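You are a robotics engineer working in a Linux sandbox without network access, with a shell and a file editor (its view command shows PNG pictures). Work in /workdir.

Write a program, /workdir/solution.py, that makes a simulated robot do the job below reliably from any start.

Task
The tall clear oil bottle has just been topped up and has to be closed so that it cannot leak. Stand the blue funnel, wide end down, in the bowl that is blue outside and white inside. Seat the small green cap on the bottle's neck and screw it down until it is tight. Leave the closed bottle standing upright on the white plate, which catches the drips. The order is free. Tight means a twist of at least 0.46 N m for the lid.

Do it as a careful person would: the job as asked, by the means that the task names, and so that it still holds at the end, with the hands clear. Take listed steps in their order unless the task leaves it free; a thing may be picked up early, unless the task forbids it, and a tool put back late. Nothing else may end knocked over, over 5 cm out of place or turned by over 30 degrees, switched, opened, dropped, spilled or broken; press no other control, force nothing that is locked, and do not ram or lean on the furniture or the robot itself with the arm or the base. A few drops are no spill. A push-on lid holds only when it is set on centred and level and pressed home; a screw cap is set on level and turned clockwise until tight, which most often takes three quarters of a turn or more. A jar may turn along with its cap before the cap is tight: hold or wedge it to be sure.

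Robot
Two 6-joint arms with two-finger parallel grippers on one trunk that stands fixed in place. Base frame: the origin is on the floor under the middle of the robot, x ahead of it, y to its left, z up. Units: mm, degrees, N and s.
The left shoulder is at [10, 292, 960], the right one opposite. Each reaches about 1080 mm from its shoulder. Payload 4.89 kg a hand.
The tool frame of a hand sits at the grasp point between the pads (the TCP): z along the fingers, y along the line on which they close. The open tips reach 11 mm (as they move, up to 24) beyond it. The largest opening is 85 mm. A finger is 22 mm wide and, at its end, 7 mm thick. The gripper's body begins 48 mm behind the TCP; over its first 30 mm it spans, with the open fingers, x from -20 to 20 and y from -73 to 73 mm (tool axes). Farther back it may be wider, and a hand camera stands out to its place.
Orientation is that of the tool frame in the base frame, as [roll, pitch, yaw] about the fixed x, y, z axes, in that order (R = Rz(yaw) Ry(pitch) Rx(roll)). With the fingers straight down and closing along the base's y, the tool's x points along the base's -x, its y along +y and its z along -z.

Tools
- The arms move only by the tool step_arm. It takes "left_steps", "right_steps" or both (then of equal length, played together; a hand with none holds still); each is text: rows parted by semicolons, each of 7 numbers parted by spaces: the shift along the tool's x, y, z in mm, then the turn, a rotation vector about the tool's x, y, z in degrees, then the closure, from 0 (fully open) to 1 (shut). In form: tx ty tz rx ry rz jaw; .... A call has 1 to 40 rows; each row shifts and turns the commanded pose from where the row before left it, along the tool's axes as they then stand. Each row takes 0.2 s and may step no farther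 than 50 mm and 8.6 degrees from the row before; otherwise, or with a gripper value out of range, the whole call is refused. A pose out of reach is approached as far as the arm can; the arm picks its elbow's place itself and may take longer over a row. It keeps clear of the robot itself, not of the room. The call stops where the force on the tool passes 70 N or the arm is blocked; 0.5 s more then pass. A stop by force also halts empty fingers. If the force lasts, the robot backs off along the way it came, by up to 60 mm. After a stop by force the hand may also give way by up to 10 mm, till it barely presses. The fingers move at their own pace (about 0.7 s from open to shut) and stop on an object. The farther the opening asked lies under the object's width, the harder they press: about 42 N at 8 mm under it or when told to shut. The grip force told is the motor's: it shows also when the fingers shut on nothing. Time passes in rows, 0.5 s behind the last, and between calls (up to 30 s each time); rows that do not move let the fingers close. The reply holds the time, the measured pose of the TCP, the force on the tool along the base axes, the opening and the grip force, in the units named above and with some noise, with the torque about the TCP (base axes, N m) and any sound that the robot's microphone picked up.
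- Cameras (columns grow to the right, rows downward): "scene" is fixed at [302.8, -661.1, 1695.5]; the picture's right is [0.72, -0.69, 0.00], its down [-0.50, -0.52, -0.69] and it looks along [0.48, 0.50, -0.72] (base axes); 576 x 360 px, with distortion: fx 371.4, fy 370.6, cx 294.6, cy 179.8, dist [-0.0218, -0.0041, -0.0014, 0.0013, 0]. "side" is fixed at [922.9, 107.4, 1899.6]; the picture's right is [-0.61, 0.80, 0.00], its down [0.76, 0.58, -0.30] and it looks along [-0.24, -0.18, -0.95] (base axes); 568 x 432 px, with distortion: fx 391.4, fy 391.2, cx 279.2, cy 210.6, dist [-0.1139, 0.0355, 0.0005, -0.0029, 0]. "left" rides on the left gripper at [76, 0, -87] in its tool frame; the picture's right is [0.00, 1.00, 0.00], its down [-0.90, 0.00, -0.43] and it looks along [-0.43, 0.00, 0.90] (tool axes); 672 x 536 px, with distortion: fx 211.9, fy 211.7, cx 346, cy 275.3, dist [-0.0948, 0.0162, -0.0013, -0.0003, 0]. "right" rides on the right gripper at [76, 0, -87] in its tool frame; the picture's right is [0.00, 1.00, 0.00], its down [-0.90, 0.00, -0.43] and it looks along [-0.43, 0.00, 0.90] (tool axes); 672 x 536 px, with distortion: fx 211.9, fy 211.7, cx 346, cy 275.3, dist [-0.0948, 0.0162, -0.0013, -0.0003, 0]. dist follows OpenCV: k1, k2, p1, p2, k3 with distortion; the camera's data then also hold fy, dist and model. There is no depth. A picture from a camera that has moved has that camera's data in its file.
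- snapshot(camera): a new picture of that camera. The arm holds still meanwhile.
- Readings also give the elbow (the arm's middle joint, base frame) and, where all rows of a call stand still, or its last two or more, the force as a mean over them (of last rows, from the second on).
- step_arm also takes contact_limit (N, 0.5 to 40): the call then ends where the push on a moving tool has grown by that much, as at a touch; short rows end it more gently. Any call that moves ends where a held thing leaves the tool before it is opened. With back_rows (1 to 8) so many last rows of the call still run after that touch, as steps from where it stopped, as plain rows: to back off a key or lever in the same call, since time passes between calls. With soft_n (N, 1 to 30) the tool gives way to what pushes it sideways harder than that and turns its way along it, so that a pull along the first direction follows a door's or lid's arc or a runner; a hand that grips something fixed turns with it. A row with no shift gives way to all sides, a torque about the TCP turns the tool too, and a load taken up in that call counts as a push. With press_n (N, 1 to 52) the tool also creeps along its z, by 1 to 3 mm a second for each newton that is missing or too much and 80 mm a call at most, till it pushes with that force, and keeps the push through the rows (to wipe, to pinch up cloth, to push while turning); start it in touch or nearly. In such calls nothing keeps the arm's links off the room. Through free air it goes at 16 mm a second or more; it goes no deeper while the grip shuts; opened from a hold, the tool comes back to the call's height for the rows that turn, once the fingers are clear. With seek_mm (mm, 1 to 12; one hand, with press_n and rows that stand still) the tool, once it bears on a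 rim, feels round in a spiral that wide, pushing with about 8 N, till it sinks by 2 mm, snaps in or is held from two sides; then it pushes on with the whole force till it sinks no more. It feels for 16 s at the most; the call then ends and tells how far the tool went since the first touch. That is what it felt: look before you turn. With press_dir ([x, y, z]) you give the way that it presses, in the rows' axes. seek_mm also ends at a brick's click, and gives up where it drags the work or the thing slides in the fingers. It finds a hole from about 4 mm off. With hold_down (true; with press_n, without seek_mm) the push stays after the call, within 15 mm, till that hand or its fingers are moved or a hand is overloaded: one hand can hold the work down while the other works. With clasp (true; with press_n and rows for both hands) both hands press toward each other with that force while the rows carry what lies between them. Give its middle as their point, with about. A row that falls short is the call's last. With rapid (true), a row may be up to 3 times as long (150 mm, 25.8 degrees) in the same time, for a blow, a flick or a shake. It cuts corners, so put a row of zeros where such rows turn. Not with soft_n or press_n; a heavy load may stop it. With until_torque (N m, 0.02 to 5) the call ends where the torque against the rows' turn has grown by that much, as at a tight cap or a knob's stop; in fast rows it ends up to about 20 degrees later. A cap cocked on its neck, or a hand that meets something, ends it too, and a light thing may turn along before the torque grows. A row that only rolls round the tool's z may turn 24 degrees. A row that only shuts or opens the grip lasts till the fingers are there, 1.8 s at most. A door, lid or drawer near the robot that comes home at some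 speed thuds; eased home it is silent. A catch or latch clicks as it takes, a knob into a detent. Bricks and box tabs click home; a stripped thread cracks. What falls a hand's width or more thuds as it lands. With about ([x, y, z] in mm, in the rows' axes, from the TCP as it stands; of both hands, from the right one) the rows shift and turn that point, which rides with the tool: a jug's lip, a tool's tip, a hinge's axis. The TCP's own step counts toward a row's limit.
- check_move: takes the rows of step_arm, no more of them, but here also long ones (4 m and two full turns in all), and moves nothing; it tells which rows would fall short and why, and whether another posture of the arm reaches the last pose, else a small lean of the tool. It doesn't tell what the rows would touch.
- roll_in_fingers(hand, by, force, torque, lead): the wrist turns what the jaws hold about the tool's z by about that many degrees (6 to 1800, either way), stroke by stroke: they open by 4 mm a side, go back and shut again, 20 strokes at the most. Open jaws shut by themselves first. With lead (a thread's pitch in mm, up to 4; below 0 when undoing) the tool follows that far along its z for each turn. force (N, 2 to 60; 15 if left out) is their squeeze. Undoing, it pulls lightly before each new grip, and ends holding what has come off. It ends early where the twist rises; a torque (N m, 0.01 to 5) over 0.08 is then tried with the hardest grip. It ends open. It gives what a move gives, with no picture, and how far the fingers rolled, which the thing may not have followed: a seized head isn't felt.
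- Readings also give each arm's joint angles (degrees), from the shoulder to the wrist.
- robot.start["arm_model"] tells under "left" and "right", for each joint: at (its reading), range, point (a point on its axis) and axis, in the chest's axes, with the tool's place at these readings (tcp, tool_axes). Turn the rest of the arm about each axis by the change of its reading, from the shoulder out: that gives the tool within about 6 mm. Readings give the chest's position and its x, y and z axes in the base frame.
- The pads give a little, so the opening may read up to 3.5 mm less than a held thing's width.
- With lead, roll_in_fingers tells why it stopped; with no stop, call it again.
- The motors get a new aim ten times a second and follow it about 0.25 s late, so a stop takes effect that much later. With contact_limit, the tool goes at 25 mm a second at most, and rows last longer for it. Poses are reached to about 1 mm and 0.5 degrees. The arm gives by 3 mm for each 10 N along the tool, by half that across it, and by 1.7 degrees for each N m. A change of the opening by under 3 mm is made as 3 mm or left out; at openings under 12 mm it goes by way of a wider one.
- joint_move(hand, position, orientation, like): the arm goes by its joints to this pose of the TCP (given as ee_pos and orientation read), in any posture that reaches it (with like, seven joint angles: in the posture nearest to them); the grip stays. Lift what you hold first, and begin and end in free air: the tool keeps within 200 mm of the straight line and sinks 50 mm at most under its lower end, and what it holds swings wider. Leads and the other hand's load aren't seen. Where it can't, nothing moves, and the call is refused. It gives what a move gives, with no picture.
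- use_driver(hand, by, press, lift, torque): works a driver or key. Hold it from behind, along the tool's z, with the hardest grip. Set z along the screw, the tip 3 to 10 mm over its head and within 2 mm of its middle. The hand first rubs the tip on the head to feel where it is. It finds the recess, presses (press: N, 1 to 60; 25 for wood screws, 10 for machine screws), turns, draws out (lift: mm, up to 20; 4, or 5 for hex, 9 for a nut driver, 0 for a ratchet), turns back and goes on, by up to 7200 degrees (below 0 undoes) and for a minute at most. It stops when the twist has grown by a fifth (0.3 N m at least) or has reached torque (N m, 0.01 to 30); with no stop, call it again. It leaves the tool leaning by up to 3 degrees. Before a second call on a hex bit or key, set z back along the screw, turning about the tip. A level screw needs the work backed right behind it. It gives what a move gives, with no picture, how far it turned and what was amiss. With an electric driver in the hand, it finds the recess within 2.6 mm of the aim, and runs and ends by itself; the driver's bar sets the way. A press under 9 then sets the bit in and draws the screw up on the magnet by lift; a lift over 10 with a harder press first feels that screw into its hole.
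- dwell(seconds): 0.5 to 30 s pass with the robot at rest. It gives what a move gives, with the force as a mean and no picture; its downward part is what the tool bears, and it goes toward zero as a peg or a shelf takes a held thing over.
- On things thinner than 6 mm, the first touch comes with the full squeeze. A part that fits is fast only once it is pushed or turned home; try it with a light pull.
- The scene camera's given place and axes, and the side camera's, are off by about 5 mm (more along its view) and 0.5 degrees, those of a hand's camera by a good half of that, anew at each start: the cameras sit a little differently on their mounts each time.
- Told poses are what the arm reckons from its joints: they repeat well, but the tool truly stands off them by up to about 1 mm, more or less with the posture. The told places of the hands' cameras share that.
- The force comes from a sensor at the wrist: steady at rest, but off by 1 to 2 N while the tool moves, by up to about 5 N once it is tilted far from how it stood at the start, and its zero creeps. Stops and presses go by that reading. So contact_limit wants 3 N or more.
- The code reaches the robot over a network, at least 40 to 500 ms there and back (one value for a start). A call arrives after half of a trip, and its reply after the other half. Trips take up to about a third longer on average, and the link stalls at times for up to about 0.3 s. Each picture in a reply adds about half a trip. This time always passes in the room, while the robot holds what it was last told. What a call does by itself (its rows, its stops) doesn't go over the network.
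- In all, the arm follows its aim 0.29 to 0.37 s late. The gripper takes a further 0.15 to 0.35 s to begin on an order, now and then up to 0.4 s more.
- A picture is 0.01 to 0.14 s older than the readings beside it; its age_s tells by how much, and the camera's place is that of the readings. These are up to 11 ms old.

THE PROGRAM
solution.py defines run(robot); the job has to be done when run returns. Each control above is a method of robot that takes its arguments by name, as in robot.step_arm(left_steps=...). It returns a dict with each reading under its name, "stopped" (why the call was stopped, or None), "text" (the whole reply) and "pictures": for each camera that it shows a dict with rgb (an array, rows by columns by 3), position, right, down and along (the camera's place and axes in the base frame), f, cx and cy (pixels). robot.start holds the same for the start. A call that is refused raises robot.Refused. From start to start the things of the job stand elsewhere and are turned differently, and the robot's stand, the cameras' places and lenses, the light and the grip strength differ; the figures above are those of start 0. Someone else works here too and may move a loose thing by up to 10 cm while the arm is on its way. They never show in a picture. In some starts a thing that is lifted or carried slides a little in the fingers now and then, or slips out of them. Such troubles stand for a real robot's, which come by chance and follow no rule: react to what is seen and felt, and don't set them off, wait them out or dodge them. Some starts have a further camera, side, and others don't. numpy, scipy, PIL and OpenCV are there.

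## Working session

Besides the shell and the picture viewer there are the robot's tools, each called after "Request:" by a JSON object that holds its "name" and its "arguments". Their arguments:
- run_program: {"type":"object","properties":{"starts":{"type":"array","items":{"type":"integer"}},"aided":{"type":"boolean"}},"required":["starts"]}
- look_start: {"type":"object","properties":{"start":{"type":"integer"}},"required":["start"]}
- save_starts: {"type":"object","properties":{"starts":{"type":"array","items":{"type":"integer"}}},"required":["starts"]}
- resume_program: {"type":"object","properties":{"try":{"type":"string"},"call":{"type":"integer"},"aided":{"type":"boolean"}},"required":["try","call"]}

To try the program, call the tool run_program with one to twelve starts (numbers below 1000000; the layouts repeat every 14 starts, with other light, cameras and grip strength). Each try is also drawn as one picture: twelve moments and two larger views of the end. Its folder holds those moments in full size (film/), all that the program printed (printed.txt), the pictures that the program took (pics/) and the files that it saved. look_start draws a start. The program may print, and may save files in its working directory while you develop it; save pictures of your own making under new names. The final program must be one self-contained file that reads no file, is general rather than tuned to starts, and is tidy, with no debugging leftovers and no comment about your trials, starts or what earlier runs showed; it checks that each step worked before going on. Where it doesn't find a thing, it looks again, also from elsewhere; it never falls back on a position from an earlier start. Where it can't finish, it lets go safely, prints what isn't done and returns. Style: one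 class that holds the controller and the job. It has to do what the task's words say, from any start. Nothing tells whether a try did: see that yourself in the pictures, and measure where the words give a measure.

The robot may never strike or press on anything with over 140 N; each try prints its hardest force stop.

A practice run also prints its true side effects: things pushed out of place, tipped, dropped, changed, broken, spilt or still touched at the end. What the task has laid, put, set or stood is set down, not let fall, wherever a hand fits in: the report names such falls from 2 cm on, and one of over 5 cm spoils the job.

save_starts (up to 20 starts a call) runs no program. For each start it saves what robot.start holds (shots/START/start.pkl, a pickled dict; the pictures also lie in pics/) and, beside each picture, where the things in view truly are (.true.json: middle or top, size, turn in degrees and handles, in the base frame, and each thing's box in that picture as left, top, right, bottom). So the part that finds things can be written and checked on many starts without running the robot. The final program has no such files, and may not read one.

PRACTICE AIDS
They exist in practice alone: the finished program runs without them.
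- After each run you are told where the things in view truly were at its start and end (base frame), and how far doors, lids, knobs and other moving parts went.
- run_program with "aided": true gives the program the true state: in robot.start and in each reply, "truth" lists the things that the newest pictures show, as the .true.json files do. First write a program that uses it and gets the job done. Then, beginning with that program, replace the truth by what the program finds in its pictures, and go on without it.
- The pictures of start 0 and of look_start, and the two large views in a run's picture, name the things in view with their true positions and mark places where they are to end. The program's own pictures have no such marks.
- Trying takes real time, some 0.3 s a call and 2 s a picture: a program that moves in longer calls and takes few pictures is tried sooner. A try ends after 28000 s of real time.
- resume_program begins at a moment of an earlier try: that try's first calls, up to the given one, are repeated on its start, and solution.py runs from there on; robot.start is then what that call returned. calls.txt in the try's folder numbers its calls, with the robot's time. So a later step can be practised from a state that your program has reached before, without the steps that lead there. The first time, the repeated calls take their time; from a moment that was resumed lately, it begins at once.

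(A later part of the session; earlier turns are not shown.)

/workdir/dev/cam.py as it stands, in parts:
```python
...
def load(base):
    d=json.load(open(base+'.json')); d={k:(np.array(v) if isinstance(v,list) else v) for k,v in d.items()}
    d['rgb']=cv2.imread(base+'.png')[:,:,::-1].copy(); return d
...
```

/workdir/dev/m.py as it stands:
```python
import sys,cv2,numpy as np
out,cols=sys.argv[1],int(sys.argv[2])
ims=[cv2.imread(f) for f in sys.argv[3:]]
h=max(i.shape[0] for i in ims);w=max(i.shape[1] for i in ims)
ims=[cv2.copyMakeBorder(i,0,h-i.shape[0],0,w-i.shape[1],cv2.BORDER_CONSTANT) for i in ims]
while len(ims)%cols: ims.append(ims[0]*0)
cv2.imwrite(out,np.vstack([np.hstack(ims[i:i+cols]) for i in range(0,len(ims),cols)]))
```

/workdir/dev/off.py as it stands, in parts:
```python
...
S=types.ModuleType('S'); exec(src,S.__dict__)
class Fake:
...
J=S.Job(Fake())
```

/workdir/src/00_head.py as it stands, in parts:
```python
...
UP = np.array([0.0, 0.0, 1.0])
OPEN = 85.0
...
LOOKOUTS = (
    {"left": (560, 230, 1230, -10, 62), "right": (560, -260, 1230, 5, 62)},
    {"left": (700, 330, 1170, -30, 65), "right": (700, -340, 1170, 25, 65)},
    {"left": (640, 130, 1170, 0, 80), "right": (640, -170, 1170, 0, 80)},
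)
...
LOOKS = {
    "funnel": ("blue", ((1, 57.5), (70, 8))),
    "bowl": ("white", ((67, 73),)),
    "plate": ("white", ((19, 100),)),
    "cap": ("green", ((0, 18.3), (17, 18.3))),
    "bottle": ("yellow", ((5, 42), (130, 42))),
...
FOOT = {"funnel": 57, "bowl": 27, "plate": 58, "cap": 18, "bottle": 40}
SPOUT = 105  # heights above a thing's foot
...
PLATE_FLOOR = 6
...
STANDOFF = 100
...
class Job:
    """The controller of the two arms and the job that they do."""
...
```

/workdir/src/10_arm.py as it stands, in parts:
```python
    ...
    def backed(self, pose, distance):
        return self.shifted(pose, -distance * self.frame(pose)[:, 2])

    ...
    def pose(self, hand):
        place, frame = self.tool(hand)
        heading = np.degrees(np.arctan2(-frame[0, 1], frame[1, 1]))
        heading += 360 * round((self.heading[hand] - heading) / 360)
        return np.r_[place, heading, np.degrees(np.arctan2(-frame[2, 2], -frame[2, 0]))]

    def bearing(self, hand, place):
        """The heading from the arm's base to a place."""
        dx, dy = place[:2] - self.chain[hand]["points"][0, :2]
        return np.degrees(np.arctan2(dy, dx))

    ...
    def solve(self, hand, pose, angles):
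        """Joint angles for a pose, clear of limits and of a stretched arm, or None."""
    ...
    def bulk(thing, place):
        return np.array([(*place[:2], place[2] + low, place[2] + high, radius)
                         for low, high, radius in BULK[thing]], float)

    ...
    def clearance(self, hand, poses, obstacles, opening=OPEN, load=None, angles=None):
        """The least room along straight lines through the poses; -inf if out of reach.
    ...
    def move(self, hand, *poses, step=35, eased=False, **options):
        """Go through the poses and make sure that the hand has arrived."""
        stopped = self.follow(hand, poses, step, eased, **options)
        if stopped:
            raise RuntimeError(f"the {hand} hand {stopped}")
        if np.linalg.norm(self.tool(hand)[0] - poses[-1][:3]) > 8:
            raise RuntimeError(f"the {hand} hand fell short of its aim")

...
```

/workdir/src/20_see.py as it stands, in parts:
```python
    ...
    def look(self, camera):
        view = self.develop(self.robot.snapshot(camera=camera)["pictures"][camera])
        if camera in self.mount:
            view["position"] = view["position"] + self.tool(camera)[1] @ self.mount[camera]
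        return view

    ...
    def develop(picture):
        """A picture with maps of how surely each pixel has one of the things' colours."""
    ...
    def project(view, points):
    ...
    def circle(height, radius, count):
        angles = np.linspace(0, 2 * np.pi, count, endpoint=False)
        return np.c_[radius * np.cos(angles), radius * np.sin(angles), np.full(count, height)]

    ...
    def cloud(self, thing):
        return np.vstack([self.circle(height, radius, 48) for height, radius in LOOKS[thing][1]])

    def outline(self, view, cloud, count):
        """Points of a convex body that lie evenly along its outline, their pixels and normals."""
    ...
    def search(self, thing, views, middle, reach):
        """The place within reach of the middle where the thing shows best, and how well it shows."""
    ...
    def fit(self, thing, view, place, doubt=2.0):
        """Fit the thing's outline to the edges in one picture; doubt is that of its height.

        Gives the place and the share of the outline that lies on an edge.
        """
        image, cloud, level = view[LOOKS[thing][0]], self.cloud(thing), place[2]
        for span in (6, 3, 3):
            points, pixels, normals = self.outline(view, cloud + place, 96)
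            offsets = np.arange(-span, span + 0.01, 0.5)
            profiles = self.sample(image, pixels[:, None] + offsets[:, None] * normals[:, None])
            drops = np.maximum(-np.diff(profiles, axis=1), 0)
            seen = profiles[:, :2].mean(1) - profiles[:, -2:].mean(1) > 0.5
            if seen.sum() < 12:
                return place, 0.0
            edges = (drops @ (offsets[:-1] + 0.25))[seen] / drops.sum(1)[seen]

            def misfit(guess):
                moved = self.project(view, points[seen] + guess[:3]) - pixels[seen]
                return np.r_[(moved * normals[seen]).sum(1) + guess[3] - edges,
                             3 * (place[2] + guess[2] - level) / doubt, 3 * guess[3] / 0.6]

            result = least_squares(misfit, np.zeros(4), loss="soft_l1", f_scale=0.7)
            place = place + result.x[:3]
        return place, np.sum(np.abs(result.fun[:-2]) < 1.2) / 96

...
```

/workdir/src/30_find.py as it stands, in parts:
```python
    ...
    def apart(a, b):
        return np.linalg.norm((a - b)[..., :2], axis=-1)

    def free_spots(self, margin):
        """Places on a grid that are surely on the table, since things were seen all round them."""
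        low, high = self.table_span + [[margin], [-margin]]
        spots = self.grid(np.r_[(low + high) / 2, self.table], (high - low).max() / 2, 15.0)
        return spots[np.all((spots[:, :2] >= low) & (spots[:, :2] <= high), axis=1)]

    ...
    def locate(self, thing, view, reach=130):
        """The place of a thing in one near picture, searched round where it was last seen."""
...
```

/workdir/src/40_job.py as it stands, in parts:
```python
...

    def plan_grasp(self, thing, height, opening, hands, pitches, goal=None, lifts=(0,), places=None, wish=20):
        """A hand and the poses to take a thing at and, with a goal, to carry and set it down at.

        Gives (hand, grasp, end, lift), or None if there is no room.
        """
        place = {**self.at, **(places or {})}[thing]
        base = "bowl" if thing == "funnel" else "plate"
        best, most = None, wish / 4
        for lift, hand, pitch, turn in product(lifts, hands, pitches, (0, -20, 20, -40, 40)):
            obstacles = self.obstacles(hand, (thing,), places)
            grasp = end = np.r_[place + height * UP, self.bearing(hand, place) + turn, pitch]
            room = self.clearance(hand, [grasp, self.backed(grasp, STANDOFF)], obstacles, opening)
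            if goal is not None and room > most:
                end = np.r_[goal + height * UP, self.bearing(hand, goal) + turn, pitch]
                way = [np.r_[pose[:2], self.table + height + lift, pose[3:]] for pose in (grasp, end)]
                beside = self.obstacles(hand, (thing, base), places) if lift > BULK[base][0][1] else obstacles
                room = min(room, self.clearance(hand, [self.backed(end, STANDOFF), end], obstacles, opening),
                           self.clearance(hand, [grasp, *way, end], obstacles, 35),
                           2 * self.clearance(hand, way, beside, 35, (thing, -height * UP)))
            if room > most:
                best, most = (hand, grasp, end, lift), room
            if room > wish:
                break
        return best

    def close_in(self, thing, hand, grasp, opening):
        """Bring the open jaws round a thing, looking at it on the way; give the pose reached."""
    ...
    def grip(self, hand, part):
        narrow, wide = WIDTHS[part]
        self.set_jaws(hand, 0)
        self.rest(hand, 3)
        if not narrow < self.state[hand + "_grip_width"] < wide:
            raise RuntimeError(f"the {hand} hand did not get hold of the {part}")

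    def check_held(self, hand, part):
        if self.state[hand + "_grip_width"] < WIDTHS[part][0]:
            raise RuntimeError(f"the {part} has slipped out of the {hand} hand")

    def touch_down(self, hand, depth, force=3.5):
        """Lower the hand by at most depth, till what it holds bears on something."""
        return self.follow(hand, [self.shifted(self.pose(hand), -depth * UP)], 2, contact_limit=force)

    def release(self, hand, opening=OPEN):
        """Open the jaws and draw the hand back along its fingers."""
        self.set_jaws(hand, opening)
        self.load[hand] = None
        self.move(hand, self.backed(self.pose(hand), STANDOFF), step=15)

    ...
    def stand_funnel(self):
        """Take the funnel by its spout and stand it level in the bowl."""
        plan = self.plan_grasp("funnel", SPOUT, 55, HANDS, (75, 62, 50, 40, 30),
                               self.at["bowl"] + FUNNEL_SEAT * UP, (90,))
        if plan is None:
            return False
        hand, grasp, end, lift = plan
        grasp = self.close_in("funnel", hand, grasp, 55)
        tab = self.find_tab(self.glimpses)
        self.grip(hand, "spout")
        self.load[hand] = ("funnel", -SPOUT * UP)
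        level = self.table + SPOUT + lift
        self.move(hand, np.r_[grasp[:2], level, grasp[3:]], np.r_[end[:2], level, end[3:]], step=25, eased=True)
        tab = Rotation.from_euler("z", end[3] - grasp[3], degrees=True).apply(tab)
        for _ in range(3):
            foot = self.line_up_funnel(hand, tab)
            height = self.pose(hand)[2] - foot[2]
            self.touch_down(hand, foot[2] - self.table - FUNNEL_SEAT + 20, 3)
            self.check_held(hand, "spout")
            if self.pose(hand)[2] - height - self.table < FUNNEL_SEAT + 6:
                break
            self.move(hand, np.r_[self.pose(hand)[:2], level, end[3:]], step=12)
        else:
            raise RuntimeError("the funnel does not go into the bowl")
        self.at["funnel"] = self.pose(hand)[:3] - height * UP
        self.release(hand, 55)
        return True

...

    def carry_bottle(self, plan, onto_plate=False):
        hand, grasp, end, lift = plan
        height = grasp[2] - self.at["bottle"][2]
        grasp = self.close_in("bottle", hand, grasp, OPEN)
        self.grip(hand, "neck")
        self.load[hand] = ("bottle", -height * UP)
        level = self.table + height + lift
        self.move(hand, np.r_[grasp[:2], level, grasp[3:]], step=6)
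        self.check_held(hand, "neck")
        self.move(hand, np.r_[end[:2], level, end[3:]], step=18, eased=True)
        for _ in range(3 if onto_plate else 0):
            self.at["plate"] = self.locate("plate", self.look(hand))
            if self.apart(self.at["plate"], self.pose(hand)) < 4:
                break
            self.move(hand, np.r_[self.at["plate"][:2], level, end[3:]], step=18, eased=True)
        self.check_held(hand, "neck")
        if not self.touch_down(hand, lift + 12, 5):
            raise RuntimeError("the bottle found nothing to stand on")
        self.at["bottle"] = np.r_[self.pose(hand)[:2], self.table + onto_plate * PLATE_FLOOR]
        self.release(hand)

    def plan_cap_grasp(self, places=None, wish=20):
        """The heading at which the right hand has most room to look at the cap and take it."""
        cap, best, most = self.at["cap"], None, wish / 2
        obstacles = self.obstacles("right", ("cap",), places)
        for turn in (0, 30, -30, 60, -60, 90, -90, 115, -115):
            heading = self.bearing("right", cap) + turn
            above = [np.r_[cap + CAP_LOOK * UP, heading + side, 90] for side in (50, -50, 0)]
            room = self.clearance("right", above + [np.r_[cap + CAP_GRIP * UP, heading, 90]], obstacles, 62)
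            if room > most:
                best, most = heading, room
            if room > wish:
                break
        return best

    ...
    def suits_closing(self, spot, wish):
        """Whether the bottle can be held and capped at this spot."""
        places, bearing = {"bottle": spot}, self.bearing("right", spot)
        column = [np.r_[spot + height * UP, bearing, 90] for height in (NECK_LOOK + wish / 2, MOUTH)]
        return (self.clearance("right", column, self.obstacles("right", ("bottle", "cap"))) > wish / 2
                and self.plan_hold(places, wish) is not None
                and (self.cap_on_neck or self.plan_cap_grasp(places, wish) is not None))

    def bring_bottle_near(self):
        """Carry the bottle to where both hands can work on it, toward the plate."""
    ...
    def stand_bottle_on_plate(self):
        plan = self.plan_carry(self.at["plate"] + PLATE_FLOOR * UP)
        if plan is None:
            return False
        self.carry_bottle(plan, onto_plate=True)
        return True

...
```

```bash
cd /workdir && cat dev/wrap.py dev/build.sh dev/last.sh dev/off.py; ls runs
```

```text
import pickle, time
np.set_printoptions(precision=1, suppress=True, linewidth=200)
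NAMES={'funnel':'funnel','bowl':'glaze bowl','plate':'plate','cap':'lid','bottle':'sunflower oil bottle'}
class Dev(Job):
    def __init__(s,robot):
        super().__init__(robot); s.T={}; s.n=0; s.last={}
    def say(s,*a): print('%.0f'%s.state['time'],*a)
    def truth(s,k):
        t=s.T.get(NAMES[k])
        if t is None: return np.full(3,np.nan)
        p=np.array(t.get('centre',t.get('top')),float); p[2]=t['foot_top_z'][0] if 'foot_top_z' in t else 740
        if k=='funnel': a=np.radians(t['yaw']); p[:2]-=10*np.array([np.cos(a),np.sin(a)])
        return p
    def tr(s,k):
        t=s.T.get(NAMES[k],{}); return f"{k}:{s.truth(k)} yaw {t.get('yaw')} tilt {t.get('tilt')}"
    def look(s,camera):
        r=s.robot.snapshot(camera=camera); s.n+=1
        for t in r.get('truth',[]): s.T[t['name']]=t
        real=s.robot
        class R:
            snapshot=staticmethod(lambda camera: r)
        s.robot=R
        try: v=super().look(camera)
        finally: s.robot=real
        s.last=v; return v
    def find_things(s,views):
        m=super().find_things(views)
        s.say('survey',' '.join(f'{k}{(v-s.truth(k))[:2] if s.T else v}' for k,v in s.at.items()),'missing',m,'on neck',s.cap_on_neck,'|',s.tr('funnel') if s.T else '', 'bottle tilt',s.T.get(NAMES['bottle'],{}).get('tilt')); return m
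    def feel_table(s): super().feel_table(); s.say('table',round(s.table,1))
    def fit(s,*a,**k):
        p,q=super().fit(*a,**k); s.q=q; return p,q
    def find_ring(s,*a):
        p,q=super().find_ring(*a); s.q=q; return p,q
    def locate(s,thing,view,*a,**k):
        try: p=super().locate(thing,view,*a,**k)
        except RuntimeError: s.say('  locate failed',thing,'q %.2f'%s.q,'look',s.n,s.tr(thing)); raise
        s.say('  locate',thing,p-s.truth(thing) if s.T else p,'q %.2f'%s.q,'look',s.n); return p
    def circle_round(s,hand,thing,*a):
        e=super().circle_round(hand,thing,*a); s.say('round',hand,thing,'err',s.at[thing]-s.truth(thing),'mount',e); return e
    def find_tab(s,g):
        a=super().find_tab(g); s.say('tab %.0f'%np.degrees(np.arctan2(a[1],a[0])),'true',s.T.get('funnel',{}).get('yaw')); return a
    def close_in(s,thing,hand,grasp,o):
        s.say('close_in',thing,hand,grasp); return super().close_in(thing,hand,grasp,o)
    def grip(s,hand,part):
        try: super().grip(hand,part)
        finally: s.say('grip',hand,part,s.state[hand+'_grip_width'],s.state[hand+'_grasp_force'],s.pose(hand))
    def cap_in_hand(s):
        p=super().cap_in_hand(); tcp,R=s.tool('right'); s.say('cap in hand',p,'q %.2f'%s.q,'true',R.T@(s.truth('cap')-tcp),s.T.get('lid',{}).get('tilt')); return p
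    def line_up_funnel(s,hand,tab):
        f=super().line_up_funnel(hand,tab); s.say('lined up; foot err',f-s.truth('funnel'),s.tr('funnel'),s.tr('bowl')); return f
    def touch_down(s,hand,*a):
        r=super().touch_down(hand,*a); s.say('touch',hand,s.pose(hand),bool(r),s.state[hand+'_ft_force']); return r
    def roll(s,hand,angle,*a,**k):
        r=super().roll(hand,angle,*a,**k); s.say('  roll %.0f'%r,'z',s.state[hand+'_ee_pos'][2],'Mz',s.state[hand+'_wrist_torque'][2],'F',s.state[hand+'_ft_force']); return r
    def play(s,hand,rows,**k):
        r=super().play(hand,rows,**k)
        extra=[l[:170] for l in s.state['text'].split('\n') if not l.startswith(('left_','right_','time','chest','head','left joints','right joints','stops so far')) and 'changed by as much' not in l]
        if extra: s.say('!!',hand,extra)
        if 'press_n' in k and not np.any(rows): s.say('press',k,s.pose(hand),s.state[hand+'_ft_force'])
        return r
def run(robot):
    t=time.process_time(); Dev(robot).run(); print('cpu %.0f'%(time.process_time()-t))
#!/bin/bash
cd /workdir; cat src/*.py $1 > solution.py; python3 -m py_compile solution.py
#!/bin/bash
d=$(ls -d /workdir/runs/* | tail -1); echo $d
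grep -v "^      \['stop" $d/printed.txt | cut -c1-${1:-200}
import sys,pickle,glob,time,numpy as np,types
np.set_printoptions(precision=1,suppress=True,linewidth=200)
src=''.join(open(f).read() for f in sorted(glob.glob('/workdir/src/*.py')))
S=types.ModuleType('S'); exec(src,S.__dict__)
class Fake:
    def __init__(s,n=0): s.start=pickle.load(open(f'/workdir/shots/{n}/start.pkl','rb'))
J=S.Job(Fake())
002_start4
003_start7
004_start7
005_start7
006_start7
007_start7
009_start16
009_start18
009_start21
009_start25
009_start27
009_start28
010_start0
```

```bash
cd /workdir && sed -i 's/return np.linalg.norm((a - b)\[..., :2\], axis=-1)/return np.linalg.norm(a[..., :2] - b[..., :2], axis=-1)/' src/30_find.py && grep -n "def apart" -A2 src/30_find.py && dev/build.sh dev/wrap.py
```

```text
52:    def apart(a, b):
53-        return np.linalg.norm(a[..., :2] - b[..., :2], axis=-1)
54-
```

Request:
{"name": "run_program", "arguments": {"starts": [0], "aided": true}}

```text
start 0: the program ran to its end; ended at 112 s after 59 calls; force stops 0; side effects: none; picture: runs/011_start0/film.png
truly, at the start (base frame, mm): funnel middle [743.0, -54.0, 802.0], turned -180.0 degrees; glaze bowl top [869.0, 254.0, 748.0], turned -9.0 degrees; sunflower oil bottle middle [890.0, 46.0, 876.0], turned -94.0 degrees; plate top [758.0, -462.0, 746.0], turned 70.0 degrees
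truly, at the end (base frame, mm): funnel middle [743.0, -54.0, 802.0], turned -180.0 degrees; glaze bowl top [869.0, 254.0, 748.0], turned -9.0 degrees; sunflower oil bottle middle [890.0, 46.0, 876.0], turned -94.0 degrees; plate top [758.0, -462.0, 746.0], turned 70.0 degrees
3 survey plate[-8.  6.] bowl[-20.  -2.] bottle[-14. -10.] funnel[-9.  0.] cap[nan nan] missing [] on neck False | funnel:[753. -54. 740.] yaw -180.0 tilt 0 bottle tilt 0
19 table 740.0
23 survey plate[-5. -3.] bowl[-8. -2.] bottle[-11. -10.] funnel[-3. -3.] cap[nan nan] missing [] on neck False | funnel:[753. -54. 740.] yaw -180.0 tilt 0 bottle tilt 0
32   locate bowl [-8.2  0.9  0. ] q 0.81 look 5
36   locate bowl [-1.5  4.4  0. ] q 0.66 look 6
40   locate failed bowl q 0.21 look 7 bowl:[869. 254. 740.] yaw -9.0 tilt None
Setback: the bowl is not where it was.
45 survey plate[-5. -3.] bowl[-8. -2.] bottle[-5. -1.] funnel[-3. -3.] cap[nan nan] missing [] on neck False | funnel:[753. -54. 740.] yaw -180.0 tilt 0 bottle tilt 0
54   locate bowl [-8.3  1.   0. ] q 0.80 look 10
58   locate bowl [-1.4  4.4  0. ] q 0.67 look 11
61   locate failed bowl q 0.20 look 12 bowl:[869. 254. 740.] yaw -9.0 tilt None
Setback: the bowl is not where it was.
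66 survey plate[-5. -3.] bowl[-8. -2.] bottle[-11. -10.] funnel[-3.  0.] cap[nan nan] missing [] on neck False | funnel:[753. -54. 740.] yaw -180.0 tilt 0 bottle tilt 0
75   locate bowl [-7.9  0.9  0. ] q 0.81 look 15
79   locate bowl [-1.6  4.2  0. ] q 0.67 look 16
83   locate bowl [-5.2  0.4  0. ] q 0.30 look 17
87   locate bowl [-1.9 -4.6  0. ] q 0.66 look 18
87 round left bowl err [-0.9 -0.1  0. ] mount [-4.   0.6  0.1]
95   locate cap [ 0.8 -0.6 -0. ] q 1.00 look 19
99   locate cap [-2.5  1.6 -0. ] q 1.00 look 20
103   locate cap [ 0.1 -0.3 -0. ] q 1.00 look 21
106   locate cap [3.1 1.7 0. ] q 1.00 look 22
106 round right cap err [0.3 2.2 0. ] mount [ 0.5  2.7 -3. ]
Not done: the funnel does not stand in the bowl; the bottle is not closed tight; the bottle does not stand on the plate.
cpu 13
```

```bash
cd /workdir && ls runs/011_start0/pics | head -60; python3 dev/m.py /tmp/a.png 2 $(ls runs/011_start0/pics/*.png | sed -n '9,12p')
```

```text
000_left.json
000_left.png
000_right.json
000_right.png
000_scene.json
000_scene.png
000_side.json
000_side.png
003_left.json
003_left.png
004_right.json
004_right.png
015_left.json
015_left.png
016_right.json
016_right.png
021_left.json
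021_left.png
024_left.json
024_left.png
026_left.json
026_left.png
030_left.json
030_left.png
031_right.json
031_right.png
036_left.json
036_left.png
039_left.json
039_left.png
041_left.json
041_left.png
045_left.json
045_left.png
046_right.json
046_right.png
051_left.json
051_left.png
054_left.json
054_left.png
056_left.json
056_left.png
059_left.json
059_left.png
064_right.json
064_right.png
067_right.json
067_right.png
069_right.json
069_right.png
072_right.json
072_right.png
```

View /tmp/a.png

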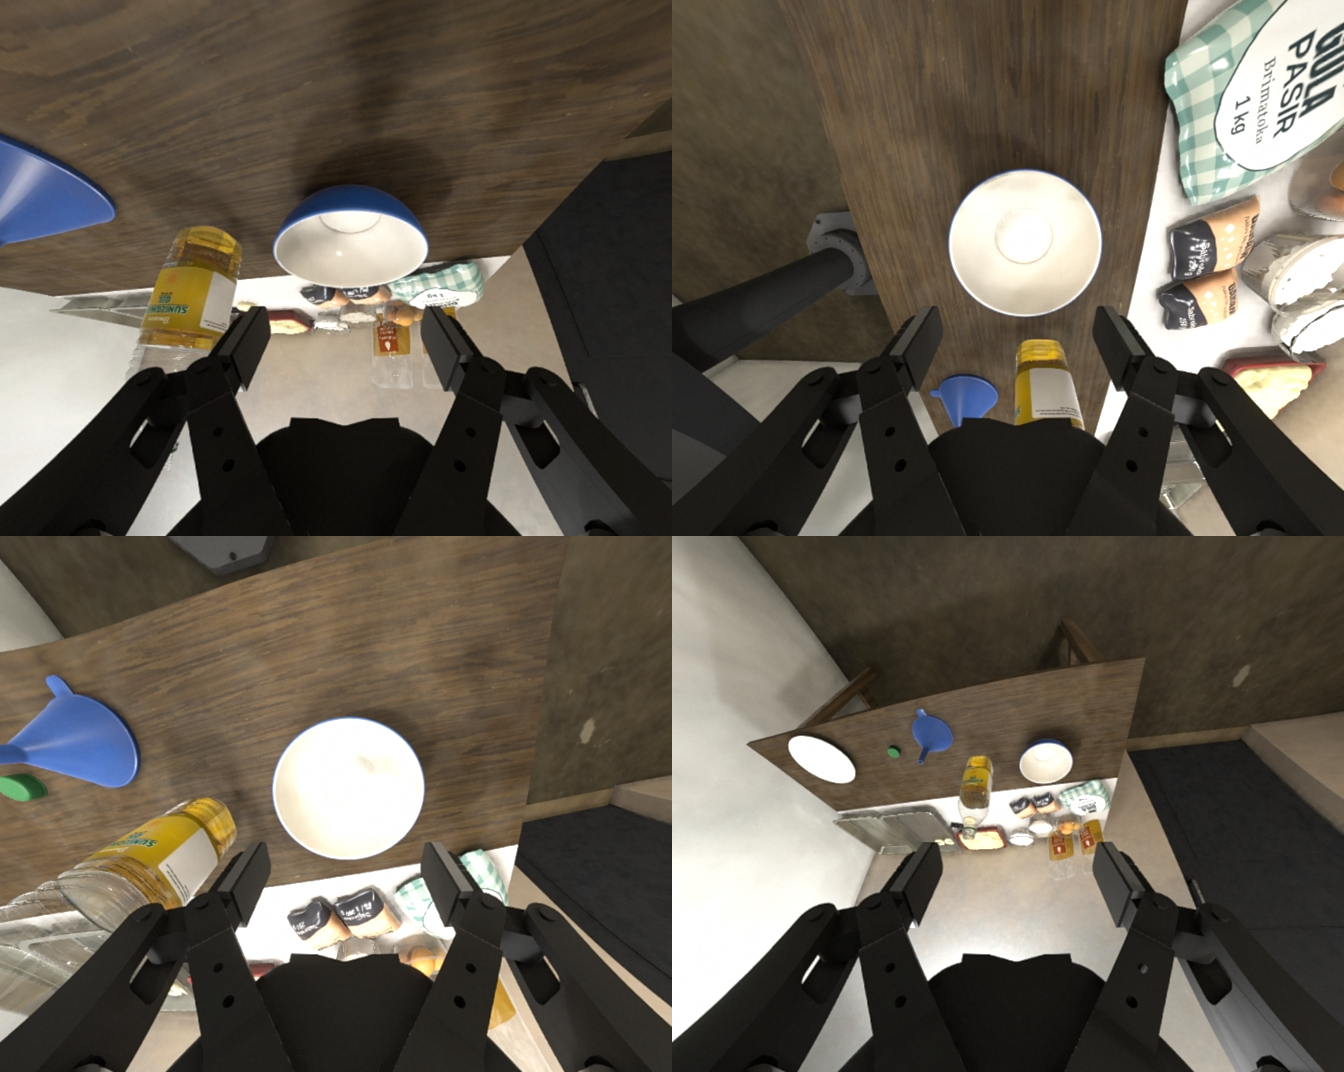

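```bash
cd /workdir && cat dev/cam.py | head -50; cat runs/011_start0/pics/026_left.json; cat > /tmp/t1.py <<'E'
import sys; sys.path.insert(0,'/workdir/dev')
from off import *
import json,cv2
def pic(p):
    d=json.load(open(p+'.json')); d={k:(np.array(v) if isinstance(v,list) else v) for k,v in d.items()}
    d['rgb']=cv2.imread(p+'.png')[...,::-1]; return d
J.table=740
out=[]
for n in ('021','024','026'):
    v=J.develop(pic(f'runs/011_start0/pics/{n}_left'))
    p0=np.array([869,254,740.])
    p,sc=J.search('bowl',[v],p0,130)
    q,sh=J.fit('bowl',v,p,0.3)
    q2,sh2=J.fit('bowl',v,p,5)
    print(n,p,sc,q,sh,q2,sh2)
    im=np.dstack([v['white']*255]*3).astype(np.uint8).copy()
    for x,y in J.project(v,J.cloud('bowl')+q): cv2.circle(im,(int(round(x)),int(round(y))),1,(0,0,255),-1)
    out.append(im[120:380,220:480])
cv2.imwrite('/tmp/a.png',cv2.resize(np.hstack(out),None,fx=2,fy=2,interpolation=0))
E
python3 /tmp/t1.py
```

```text
import numpy as np, cv2, json
def load(base):
    d=json.load(open(base+'.json')); d={k:(np.array(v) if isinstance(v,list) else v) for k,v in d.items()}
    d['rgb']=cv2.imread(base+'.png')[:,:,::-1].copy(); return d
def proj(c,P):
    P=np.asarray(P,float); M=np.array([c['right'],c['down'],c['along']])
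    q=(P-c['position'])@M.T; x=q[...,0]/q[...,2]; y=q[...,1]/q[...,2]
    k1,k2,p1,p2,k3=c['dist']; r2=x*x+y*y; f=1+k1*r2+k2*r2*r2+k3*r2**3
    return np.stack([c['f']*(x*f+2*p1*x*y+p2*(r2+2*x*x))+c['cx'], c['fy']*(y*f+p1*(r2+2*y*y)+2*p2*x*y)+c['cy']],-1)
def vplane(c,xy,z0,z1,hw,sc=3):
    d=np.array(xy)-c['position'][:2]; d/=np.linalg.norm(d); u=np.array([d[1],-d[0]])
    a,z=np.meshgrid(np.arange(-hw,hw,1/sc),np.arange(z1,z0,-1/sc))
    P=np.stack([xy[0]+a*u[0],xy[1]+a*u[1],z],-1); m=proj(c,P).astype(np.float32)
    im=cv2.remap(c['rgb'][:,:,::-1].copy(),m[...,0],m[...,1],cv2.INTER_CUBIC)
    for zz in range(int(z0//10*10+10),int(z1),10):
        y=int((z1-zz)*sc); cv2.line(im,(0,y),(8,y),(0,0,255),1)
        if zz%20==0: cv2.putText(im,str(zz),(10,y+4),0,0.4,(0,0,255),1)
    for aa in range(-int(hw//10*10),int(hw),10):
        x=int((aa+hw)*sc); cv2.line(im,(x,0),(x,14 if aa==0 else 7),(0,0,255),1)
    return im
def hplane(c,xy,z,hw,sc=3):
    a,b=np.meshgrid(np.arange(-hw,hw,1/sc),np.arange(-hw,hw,1/sc))
    P=np.stack([xy[0]-b,xy[1]-a,z+0*a],-1); m=proj(c,P).astype(np.float32)
    im=cv2.remap(c['rgb'][:,:,::-1].copy(),m[...,0],m[...,1],cv2.INTER_CUBIC)
    for aa in range(-int(hw//10*10),int(hw),10):
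        x=int((aa+hw)*sc); cv2.line(im,(x,0),(x,14 if aa==0 else 7),(0,0,255),1); cv2.line(im,(0,x),(14 if aa==0 else 7,x),(0,0,255),1)
    return im
def hcat(ims):
    h=max(i.shape[0] for i in ims)
    return np.hstack([cv2.copyMakeBorder(i,0,h-i.shape[0],0,4,cv2.BORDER_CONSTANT) for i in ims])
def vcat(ims):
    w=max(i.shape[1] for i in ims)
    return np.vstack([cv2.copyMakeBorder(i,0,4,0,w-i.shape[1],cv2.BORDER_CONSTANT) for i in ims])
{"position": [785.3, 267.0, 1002.4], "right": [0.2002, 0.9797, 0.0066], "down": [0.8828, -0.1833, 0.4325], "along": [0.4249, -0.0808, -0.9016], "f": 211.9, "cx": 346.0, "cy": 275.3, "fy": 211.7, "dist": [-0.0948, 0.0162, -0.0013, -0.0003, 0], "model": "radial", "age_s": 0.097}021 [863. 254. 740.] 0.7878453731536865 [860.8 254.9 740. ] 0.8125 [858.3 255.4 741.8] 0.78125
024 [869. 260. 740.] 0.9990981221199036 [867.6 258.4 740. ] 0.625 [867.5 260.2 747.3] 1.0
026 [863. 254. 740.] 0.9991529583930969 [863.6 253.9 740. ] 0.20833333333333334 [861.2 254.6 748.5] 1.0
```

View /tmp/a.png

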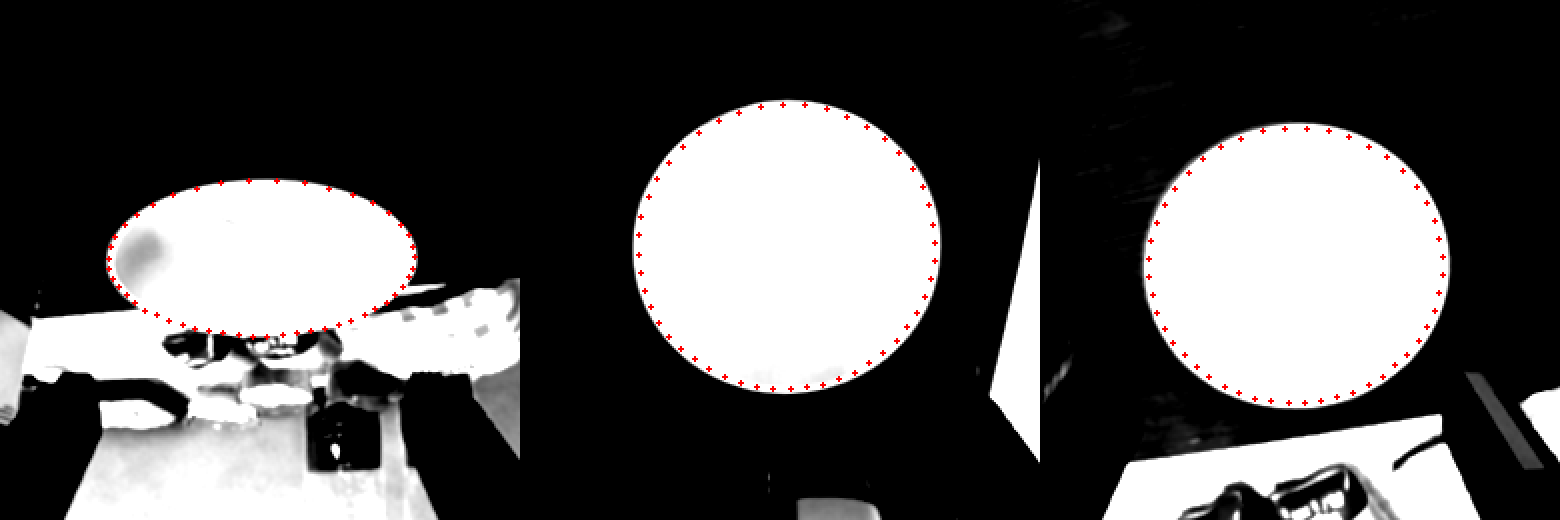

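```bash
cd /workdir && python3 - <<'E'
import json,glob,collections
c=collections.defaultdict(collections.Counter)
for f in glob.glob('shots/*/pics/*.true.json'):
    d=json.load(open(f))
    for t in (d if isinstance(d,list) else d.get('things',d.get('truth',[]))):
        c[t['name']][str(t.get('size'))+str(t.get('foot_top_z'))]+=1
for k,v in c.items(): print(k,v.most_common(6))
E
cat > /tmp/t2.py <<'E'
import sys; sys.path.insert(0,'/workdir/dev')
from off import *
import pickle
for n in (16,18,21,25,27,28):
    shots,log=pickle.load(open(f'/workdir/runs/009_start{n}/shots.pkl','rb'))
    print(n,[ (t,c) for t,c,p in shots][:40])
    print(log[0] if isinstance(log,list) else type(log))
    break
E
python3 /tmp/t2.py | cut -c1-2500
```

```text
funnel [('[135.0, 115.0, 125.0][740.0, 865.0]', 136)]
glaze bowl [('[54.0, 54.0]None', 136)]
sunflower oil bottle [('[80.0, 80.0, 273.0][740.0, 1013.0]', 136)]
plate [('[117.0, 117.0]None', 136)]
lid [('[37.0, 37.0, 18.0][740.0, 758.0]', 8)]
cereal bowl [('[150.0, 148.0, 68.0][740.0, 808.0]', 8)]
16 [('survey', 'left'), ('survey', 'right'), ('funnel', 'left'), ('bowl', 'left'), ('ring', 'left'), ('ring', 'left'), ('cap', 'right'), ('ring', 'right')]
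{'funnel': array([622.1, -72.8, 740. ]), 'bowl': array([608., 287., 740.]), 'plate': array([ 766., -416.,  740.]), 'bottle': array([872.,  70., 740.]), 'tab': 102.0}
```

```bash
cd /workdir && python3 - <<'E'
import re
p='src/00_head.py'; s=open(p).read(); s=s.replace('((67, 73),)','((67, 74.3),)'); open(p,'w').write(s)
p='src/20_see.py'; s=open(p).read()
s=s.replace('''        image, cloud, level = view[LOOKS[thing][0]], self.cloud(thing), place[2]
        for span in (6, 3, 3):
            points, pixels, normals = self.outline(view, cloud + place, 96)
            offsets = np.arange(-span, span + 0.01, 0.5)
''','''        image, cloud, level, swell = view[LOOKS[thing][0]], self.cloud(thing), place[2], 0.0
        for span in (7, 4, 3):
            points, pixels, normals = self.outline(view, cloud + place, 96)
            offsets = np.arange(-span, span + 0.01, 0.5) + swell
''')
s=s.replace('''            place = place + result.x[:3]
''','''            place, swell = place + result.x[:3], result.x[3]
''')
open(p,'w').write(s)
E
python3 /tmp/t1.py
cat > /tmp/t3.py <<'E'
import sys; sys.path.insert(0,'/workdir/dev')
from off import *
S_=S
J.table=740
J.at={'funnel':np.array([753,-54,740.]),'bowl':np.array([869,254,740.]),'bottle':np.array([890,46,740.]),'plate':np.array([758,-462,740.]),'cap':np.array([770,-180,740.])}
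st=dict(J.state)
for h in S.HANDS:
    a=J.solve(h,np.array(S.LOOKOUTS[0][h],float),J.chain[h]['at']); full=np.zeros(7); full[J.chain[h]['real']]=a; st[h+'_joint angles']=full
J.state=st
corners = [place[:2] + side * S.FOOT[thing] for thing, place in J.at.items() for side in (-1, 1)]
J.table_span=np.array([np.min(corners, 0), np.max(corners, 0)])
print(J.table_span)
oc=J.clearance
def cl(hand,poses,*a,**k):
    r=oc(hand,poses,*a,**k); print(hand,[p.round() for p in poses][:2],round(r,1)); return r
J.clearance=cl
t=time.time()
print(J.plan_grasp("funnel", S.SPOUT, 55, ('left',), (75, 50),J.at["bowl"] + S.FUNNEL_SEAT * S.UP, (90,)),time.time()-t)
E
python3 /tmp/t3.py
```

```text
021 [863. 251. 740.] 0.7960704565048218 [861.6 254.7 740. ] 0.78125 [861.4 254.8 740.1] 0.78125
024 [866. 260. 740.] 0.9990348219871521 [867.7 258.  740. ] 1.0 [867.6 259.  743.9] 1.0
026 [860. 254. 740.] 0.9996169805526733 [864.  254.2 740. ] 1.0 [862.5 254.4 745.2] 1.0
[[ 696. -520.]
 [ 930.  281.]]
left [array([753., -54., 845., -34.,  75.]), array([732., -39., 942., -34.,  75.])] 67.0
left [array([ 844.,  259., 1000.,  -12.,   75.]), array([869., 254., 903., -12.,  75.])] 76.1
left [array([753., -54., 845., -34.,  75.]), array([753., -54., 935., -34.,  75.])] 31.5
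left [array([753., -54., 935., -34.,  75.]), array([869., 254., 935., -12.,  75.])] -7.8
left [array([753., -54., 845., -54.,  75.]), array([738., -33., 942., -54.,  75.])] 56.8
left [array([ 847.,  268., 1000.,  -32.,   75.]), array([869., 254., 903., -32.,  75.])] 76.2
left [array([753., -54., 845., -54.,  75.]), array([753., -54., 935., -54.,  75.])] 24.6
left [array([753., -54., 935., -54.,  75.]), array([869., 254., 935., -32.,  75.])] -7.8
left [array([753., -54., 845., -14.,  75.]), array([728., -48., 942., -14.,  75.])] 69.6
left [array([ 843.,  250., 1000.,    8.,   75.]), array([869., 254., 903.,   8.,  75.])] 76.2
left [array([753., -54., 845., -14.,  75.]), array([753., -54., 935., -14.,  75.])] 27.5
left [array([753., -54., 935., -14.,  75.]), array([869., 254., 935.,   8.,  75.])] -7.8
left [array([753., -54., 845., -74.,  75.]), array([746., -29., 942., -74.,  75.])] 47.0
left [array([ 853.,  274., 1000.,  -52.,   75.]), array([869., 254., 903., -52.,  75.])] 76.2
left [array([753., -54., 845., -74.,  75.]), array([753., -54., 935., -74.,  75.])] 15.2
left [array([753., -54., 935., -74.,  75.]), array([869., 254., 935., -52.,  75.])] -7.8
left [array([753., -54., 845.,   6.,  75.]), array([727., -57., 942.,   6.,  75.])] 68.4
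left [array([ 846.,  242., 1000.,   28.,   75.]), array([869., 254., 903.,  28.,  75.])] 76.2
left [array([753., -54., 845.,   6.,  75.]), array([753., -54., 935.,   6.,  75.])] 19.1
left [array([753., -54., 935.,   6.,  75.]), array([869., 254., 935.,  28.,  75.])] -7.8
left [array([753., -54., 845., -34.,  50.]), array([700., -18., 922., -34.,  50.])] 73.0
left [array([806., 267., 980., -12.,  50.]), array([869., 254., 903., -12.,  50.])] 77.5
left [array([753., -54., 845., -34.,  50.]), array([753., -54., 935., -34.,  50.])] 28.5
left [array([753., -54., 935., -34.,  50.]), array([869., 254., 935., -12.,  50.])] -7.8
left [array([753., -54., 845., -54.,  50.]), array([716.,  -2., 922., -54.,  50.])] 60.9
left [array([814., 288., 980., -32.,  50.]), array([869., 254., 903., -32.,  50.])] 77.6
left [array([753., -54., 845., -54.,  50.]), array([753., -54., 935., -54.,  50.])] 22.7
left [array([753., -54., 935., -54.,  50.]), array([869., 254., 935., -32.,  50.])] -7.8
left [array([753., -54., 845., -14.,  50.]), array([691., -38., 922., -14.,  50.])] 70.4
left [array([805., 245., 980.,   8.,  50.]), array([869., 254., 903.,   8.,  50.])] 77.6
left [array([753., -54., 845., -14.,  50.]), array([753., -54., 935., -14.,  50.])] 24.7
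left [array([753., -54., 935., -14.,  50.]), array([869., 254., 935.,   8.,  50.])] -7.8
left [array([753., -54., 845., -74.,  50.]), array([736.,   8., 922., -74.,  50.])] 45.6
left [array([829., 304., 980., -52.,  50.]), array([869., 254., 903., -52.,  50.])] 77.7
left [array([753., -54., 845., -74.,  50.]), array([753., -54., 935., -74.,  50.])] 18.7
left [array([753., -54., 935., -74.,  50.]), array([869., 254., 935., -52.,  50.])] -7.8
left [array([753., -54., 845.,   6.,  50.]), array([689., -60., 922.,   6.,  50.])] 70.0
left [array([812., 223., 980.,  28.,  50.]), array([869., 254., 903.,  28.,  50.])] 77.7
left [array([753., -54., 845.,   6.,  50.]), array([753., -54., 935.,   6.,  50.])] 20.0
left [array([753., -54., 935.,   6.,  50.]), array([869., 254., 935.,  28.,  50.])] -7.8
None 0.20473432540893555
```

```bash
cd /workdir && python3 - <<'E'
p='src/40_job.py'; s=open(p).read()
old=s[s.index('    def plan_grasp('):s.index('    def close_in(')]
new='''    def plan_way(self, thing, goal, lift):
        """A short way for a lifted thing round the others: the places of its foot, and its room."""
        ends = [np.r_[place[:2], self.table + lift] for place in (self.at[thing], goal)]
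        turns = np.vstack([(ends[0] + ends[1]) / 2, self.free_spots(-30) + lift * UP])
        others = np.vstack([self.bulk(other, place) for other, place in self.at.items()
                            if other != thing and self.apart(place, self.at[thing]) > 20])
        room = np.full(len(turns), 40.0)
        for end, own, other in product(ends, self.bulk(thing, ends[0]), others):
            if own[2] < other[3] + 8 and other[2] < own[3]:
                legs = (turns - end)[:, :2]
                share = np.clip(legs @ (other[:2] - end[:2]) / (np.sum(legs ** 2, axis=1) + 1e-9), 0, 1)
                room = np.minimum(room, self.apart(end[:2] + share[:, None] * legs, other) - own[4] - other[4])
        best = np.argmin(self.apart(turns, ends[0]) + self.apart(turns, ends[1]) - 8 * room)
        return [ends[0], turns[best], ends[1]], room[best]

    def plan_grasp(self, thing, height, opening, hands, pitches, goal=None, lifts=(0,), places=None, wish=20):
        """A hand and its poses to take a thing at and, with a goal, to carry and set it down at.

        Gives (hand, poses), or None if there is no room.
        """
        place = {**self.at, **(places or {})}[thing]
        best, most = None, wish / 4
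        for lift in lifts:
            way, width = ([], np.inf) if goal is None else self.plan_way(thing, goal, lift)
            feet = [place] if goal is None else [place, *way, goal]
            for hand, pitch, turn in product(hands, pitches, (0, -20, 20, -40, 40)):
                obstacles = self.obstacles(hand, (thing,), places)
                poses = [np.r_[foot + height * UP, self.bearing(hand, foot) + turn, pitch] for foot in feet]
                room = min(width, self.clearance(hand, [poses[0], self.backed(poses[0], STANDOFF)], obstacles, opening))
                if goal is not None and room > most:
                    room = min(room, self.clearance(hand, poses, obstacles, 35),
                               self.clearance(hand, [poses[-1], self.backed(poses[-1], STANDOFF)], obstacles, opening))
                if room > most:
                    best, most = (hand, poses), room
                if room > wish:
                    return best
        return best

'''
s=s.replace(old,new)
s=s.replace('''        hand, grasp, end, lift = plan
        grasp = self.close_in("funnel", hand, grasp, 55)
''','''        hand, (grasp, lifted, turn, above, end) = plan
        grasp = self.close_in("funnel", hand, grasp, 55)
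''')
s=s.replace('''        level = self.table + SPOUT + lift
        self.move(hand, np.r_[grasp[:2], level, grasp[3:]], np.r_[end[:2], level, end[3:]], step=25, eased=True)
''','''        self.move(hand, np.r_[grasp[:2], lifted[2:]], step=20, eased=True)
        self.move(hand, turn, above, step=20)
''')
s=s.replace('''self.move(hand, np.r_[self.pose(hand)[:2], level, end[3:]], step=12)''','''self.move(hand, np.r_[self.pose(hand)[:2], above[2:]], step=12)''')
old=s[s.index('    def carry_bottle('):s.index('    def plan_cap_grasp(')]
new='''    def carry_bottle(self, plan, onto_plate=False):
        hand, (grasp, lifted, turn, above, _) = plan
        height = grasp[2] - self.at["bottle"][2]
        grasp = self.close_in("bottle", hand, grasp, OPEN)
        self.grip(hand, "neck")
        self.load[hand] = ("bottle", -height * UP)
        self.move(hand, np.r_[grasp[:2], lifted[2:]], step=6)
        self.check_held(hand, "neck")
        self.move(hand, turn, above, step=18, eased=True)
        for _ in range(3 if onto_plate else 0):
            self.at["plate"] = self.locate("plate", self.look(hand))
            if self.apart(self.at["plate"], self.pose(hand)) < 4:
                break
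            self.move(hand, np.r_[self.at["plate"][:2], above[2:]], step=18, eased=True)
        self.check_held(hand, "neck")
        if not self.touch_down(hand, above[2] - height - self.table + 12, 5):
            raise RuntimeError("the bottle found nothing to stand on")
        self.at["bottle"] = np.r_[self.pose(hand)[:2], self.table + onto_plate * PLATE_FLOOR]
        self.release(hand)

'''
s=s.replace(old,new)
open(p,'w').write(s)
E
cat > dev/plan14.py <<'E'
import sys; sys.path.insert(0,'/workdir/dev')
from off import *
import json
def truth(n):
    T={}
    for f in glob.glob(f'/workdir/shots/{n}/pics/*.true.json'):
        d=json.load(open(f))
        for t in (d if isinstance(d,list) else d.get('things',d.get('truth',[]))): T[t['name']]=t
    at={}
    for k,nm in {'funnel':'funnel','bowl':'glaze bowl','plate':'plate','bottle':'sunflower oil bottle'}.items():
        t=T[nm]; p=np.array(t.get('centre',t.get('top')),float); p[2]=740
        if k=='funnel': a=np.radians(t['yaw']); p[:2]-=10*np.array([np.cos(a),np.sin(a)])
        at[k]=p
    return at
def make(n):
    J=S.Job(Fake(n)); J.table=740
    views=[J.develop(p) for p in J.robot.start['pictures'].values()]
    J.at=truth(n); J.at['cap']=J.search('cap',views,np.array([740,-150,740.]),150)[0]
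    st=dict(J.state)
    for h in S.HANDS:
        a=J.solve(h,np.array(S.LOOKOUTS[0][h],float),J.chain[h]['at']); full=np.zeros(7); full[J.chain[h]['real']]=a; st[h+'_joint angles']=full
    J.state=st
    corners = [place[:2] + side * S.FOOT[thing] for thing, place in J.at.items() for side in (-1, 1)]
    J.table_span=np.array([np.min(corners, 0), np.max(corners, 0)])
    return J
def simulate(J):
    out=[]
    def carry(plan,onto_plate=False):
        out.append(f"carry {plan[0]} {plan[1][0][3:]} lift {plan[1][1][2]-plan[1][0][2]:.0f} via {plan[1][2][:2]} to {plan[1][-1][:2]}")
        J.at['bottle']=np.r_[plan[1][-1][:2],740+6*onto_plate]
    J.carry_bottle=carry
    def funnel():
        p=J.plan_grasp("funnel", S.SPOUT, 55, S.HANDS, (75, 62, 50, 40, 30),J.at["bowl"] + S.FUNNEL_SEAT * S.UP, (90,))
        out.append('funnel '+(f'{p[0]} {p[1][0][3:]} via {p[1][2][:2]}' if p else 'NONE'))
        if p: J.at['funnel']=J.at['bowl']+58*S.UP
        return p
    ok=funnel()
    if not J.suits_closing(J.at['bottle'],10):
        if not J.bring_bottle_near(): out.append('NO SPOT')
    J.cap_on_neck=True; J.at['cap']=J.at['bottle']+259*S.UP
    if not ok: funnel()
    if not J.stand_bottle_on_plate(): out.append('NO PLATE')
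    return out
if __name__=='__main__':
  for n in range(14):
    J=make(n); t=time.time()
    print(n,{k:v[:2].round().tolist() for k,v in J.at.items()})
    for l in simulate(J): print('    ',l)
    print('    t %.1f'%(time.time()-t))
E
python3 dev/plan14.py
```

```text
0 {'funnel': [753.0, -54.0], 'bowl': [869.0, 254.0], 'plate': [758.0, -462.0], 'bottle': [890.0, 46.0], 'cap': [780.0, -206.0]}
     funnel left [-34.4  75. ] via [693.   90.5]
     carry left [-24.3  55. ] lift 14 via [836.5   0.8] to [783.  -44.5]
     NO PLATE
    t 0.7
1 {'funnel': [773.0, 74.0], 'bowl': [751.0, 285.0], 'plate': [817.0, -424.0], 'bottle': [919.0, 63.0], 'cap': [725.0, -153.0]}
     funnel left [-25.9  75. ] via [762.  179.4]
     carry left [-22.6  55. ] lift 14 via [846.  19.] to [773. -25.]
     NO PLATE
    t 0.9
2 {'funnel': [622.0, -73.0], 'bowl': [608.0, 287.0], 'plate': [766.0, -416.0], 'bottle': [872.0, 70.0], 'cap': [680.0, -201.0]}
     funnel left [-41.2  75. ] via [615.  107.1]
     carry left [-23.3  55. ] lift 14 via [827.8  10. ] to [783.5 -50. ]
     NO PLATE
    t 0.7
3 {'funnel': [713.0, 133.0], 'bowl': [769.0, 452.0], 'plate': [694.0, -437.0], 'bottle': [862.0, 87.0], 'cap': [682.0, -148.0]}
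     funnel left [-23.7  75. ] via [741.  292.5]
     carry left [-22.5  55. ] lift 14 via [823.   24.5] to [784. -38.]
     NO PLATE
    t 0.6
4 {'funnel': [880.0, 153.0], 'bowl': [690.0, 261.0], 'plate': [828.0, -480.0], 'bottle': [640.0, -75.0], 'cap': [734.0, -99.0]}
     funnel left [-18.  75.] via [784.8 207.2]
     carry right [30.7 55. ] lift 14 via [ 633.3 -155. ] to [ 783.3 -230. ]
     NO PLATE
    t 2.5
5 {'funnel': [914.0, 122.0], 'bowl': [787.0, 363.0], 'plate': [760.0, -599.0], 'bottle': [915.0, -54.0], 'cap': [780.0, -201.0]}
     funnel left [-19.2  75. ] via [850.6 242.4]
     carry right [23.2 55. ] lift 14 via [853.3 -56.2] to [791.6 -58.5]
     NO PLATE
    t 0.7
6 {'funnel': [734.0, 194.0], 'bowl': [799.0, 424.0], 'plate': [859.0, -355.0], 'bottle': [943.0, -47.0], 'cap': [780.0, -152.0]}
     funnel left [-18.5  75. ] via [766.7 309.2]
     carry right [22.9 55. ] lift 14 via [849.1 -29. ] to [755.2 -11. ]
     NO PLATE
    t 0.9
7 {'funnel': [758.0, 226.0], 'bowl': [727.0, 451.0], 'plate': [859.0, -340.0], 'bottle': [906.0, -106.0], 'cap': [780.0, -98.0]}
     funnel left [-15.5  75. ] via [742.6 338.5]
     NO SPOT
     NO PLATE
    t 1.4
8 {'funnel': [646.0, 251.0], 'bowl': [751.0, 453.0], 'plate': [844.0, -489.0], 'bottle': [945.0, -39.0], 'cap': [732.0, -150.0]}
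     funnel left [-16.1  75. ] via [698.7 352. ]
     carry right [23.3 55. ] lift 14 via [ 896.1 -133.8] to [ 847.2 -228.5]
     NO PLATE
    t 1.0
9 {'funnel': [649.0, 6.0], 'bowl': [710.0, 314.0], 'plate': [691.0, -528.0], 'bottle': [842.0, -247.0], 'cap': [678.0, -148.0]}
     funnel left [-35.1  75. ] via [679.3 160.2]
     NO PLATE
    t 0.4
10 {'funnel': [746.0, 103.0], 'bowl': [808.0, 336.0], 'plate': [845.0, -532.0], 'bottle': [980.0, 108.0], 'cap': [770.0, -153.0]}
     funnel left [-24.8  75. ] via [777.  219.5]
     carry left [-18.7  55. ] lift 14 via [872.3  49.8] to [764.5  -8.5]
     NO PLATE
    t 1.7
11 {'funnel': [691.0, 50.0], 'bowl': [688.0, 398.0], 'plate': [738.0, -491.0], 'bottle': [832.0, 72.0], 'cap': [726.0, -192.0]}
     funnel left [-30.4  75. ] via [678.1 133. ]
     carry left [-24.3  55. ] lift 14 via [800.1  27.5] to [768.1 -17. ]
     NO PLATE
    t 0.9
12 {'funnel': [768.0, 69.0], 'bowl': [872.0, 363.0], 'plate': [899.0, -481.0], 'bottle': [962.0, -38.0], 'cap': [780.0, -152.0]}
     funnel left [-26.4  75. ] via [819.8 216.1]
     carry right [22.9 55. ] lift 14 via [ 909.2 -153.8] to [ 856.3 -269.5]
     NO PLATE
    t 0.9
13 {'funnel': [919.0, -59.0], 'bowl': [739.0, 243.0], 'plate': [799.0, -407.0], 'bottle': [793.0, -92.0], 'cap': [732.0, -204.0]}
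     funnel left [-69.1  62. ] via [904.   -7.5]
     NO PLATE
    t 0.6
```

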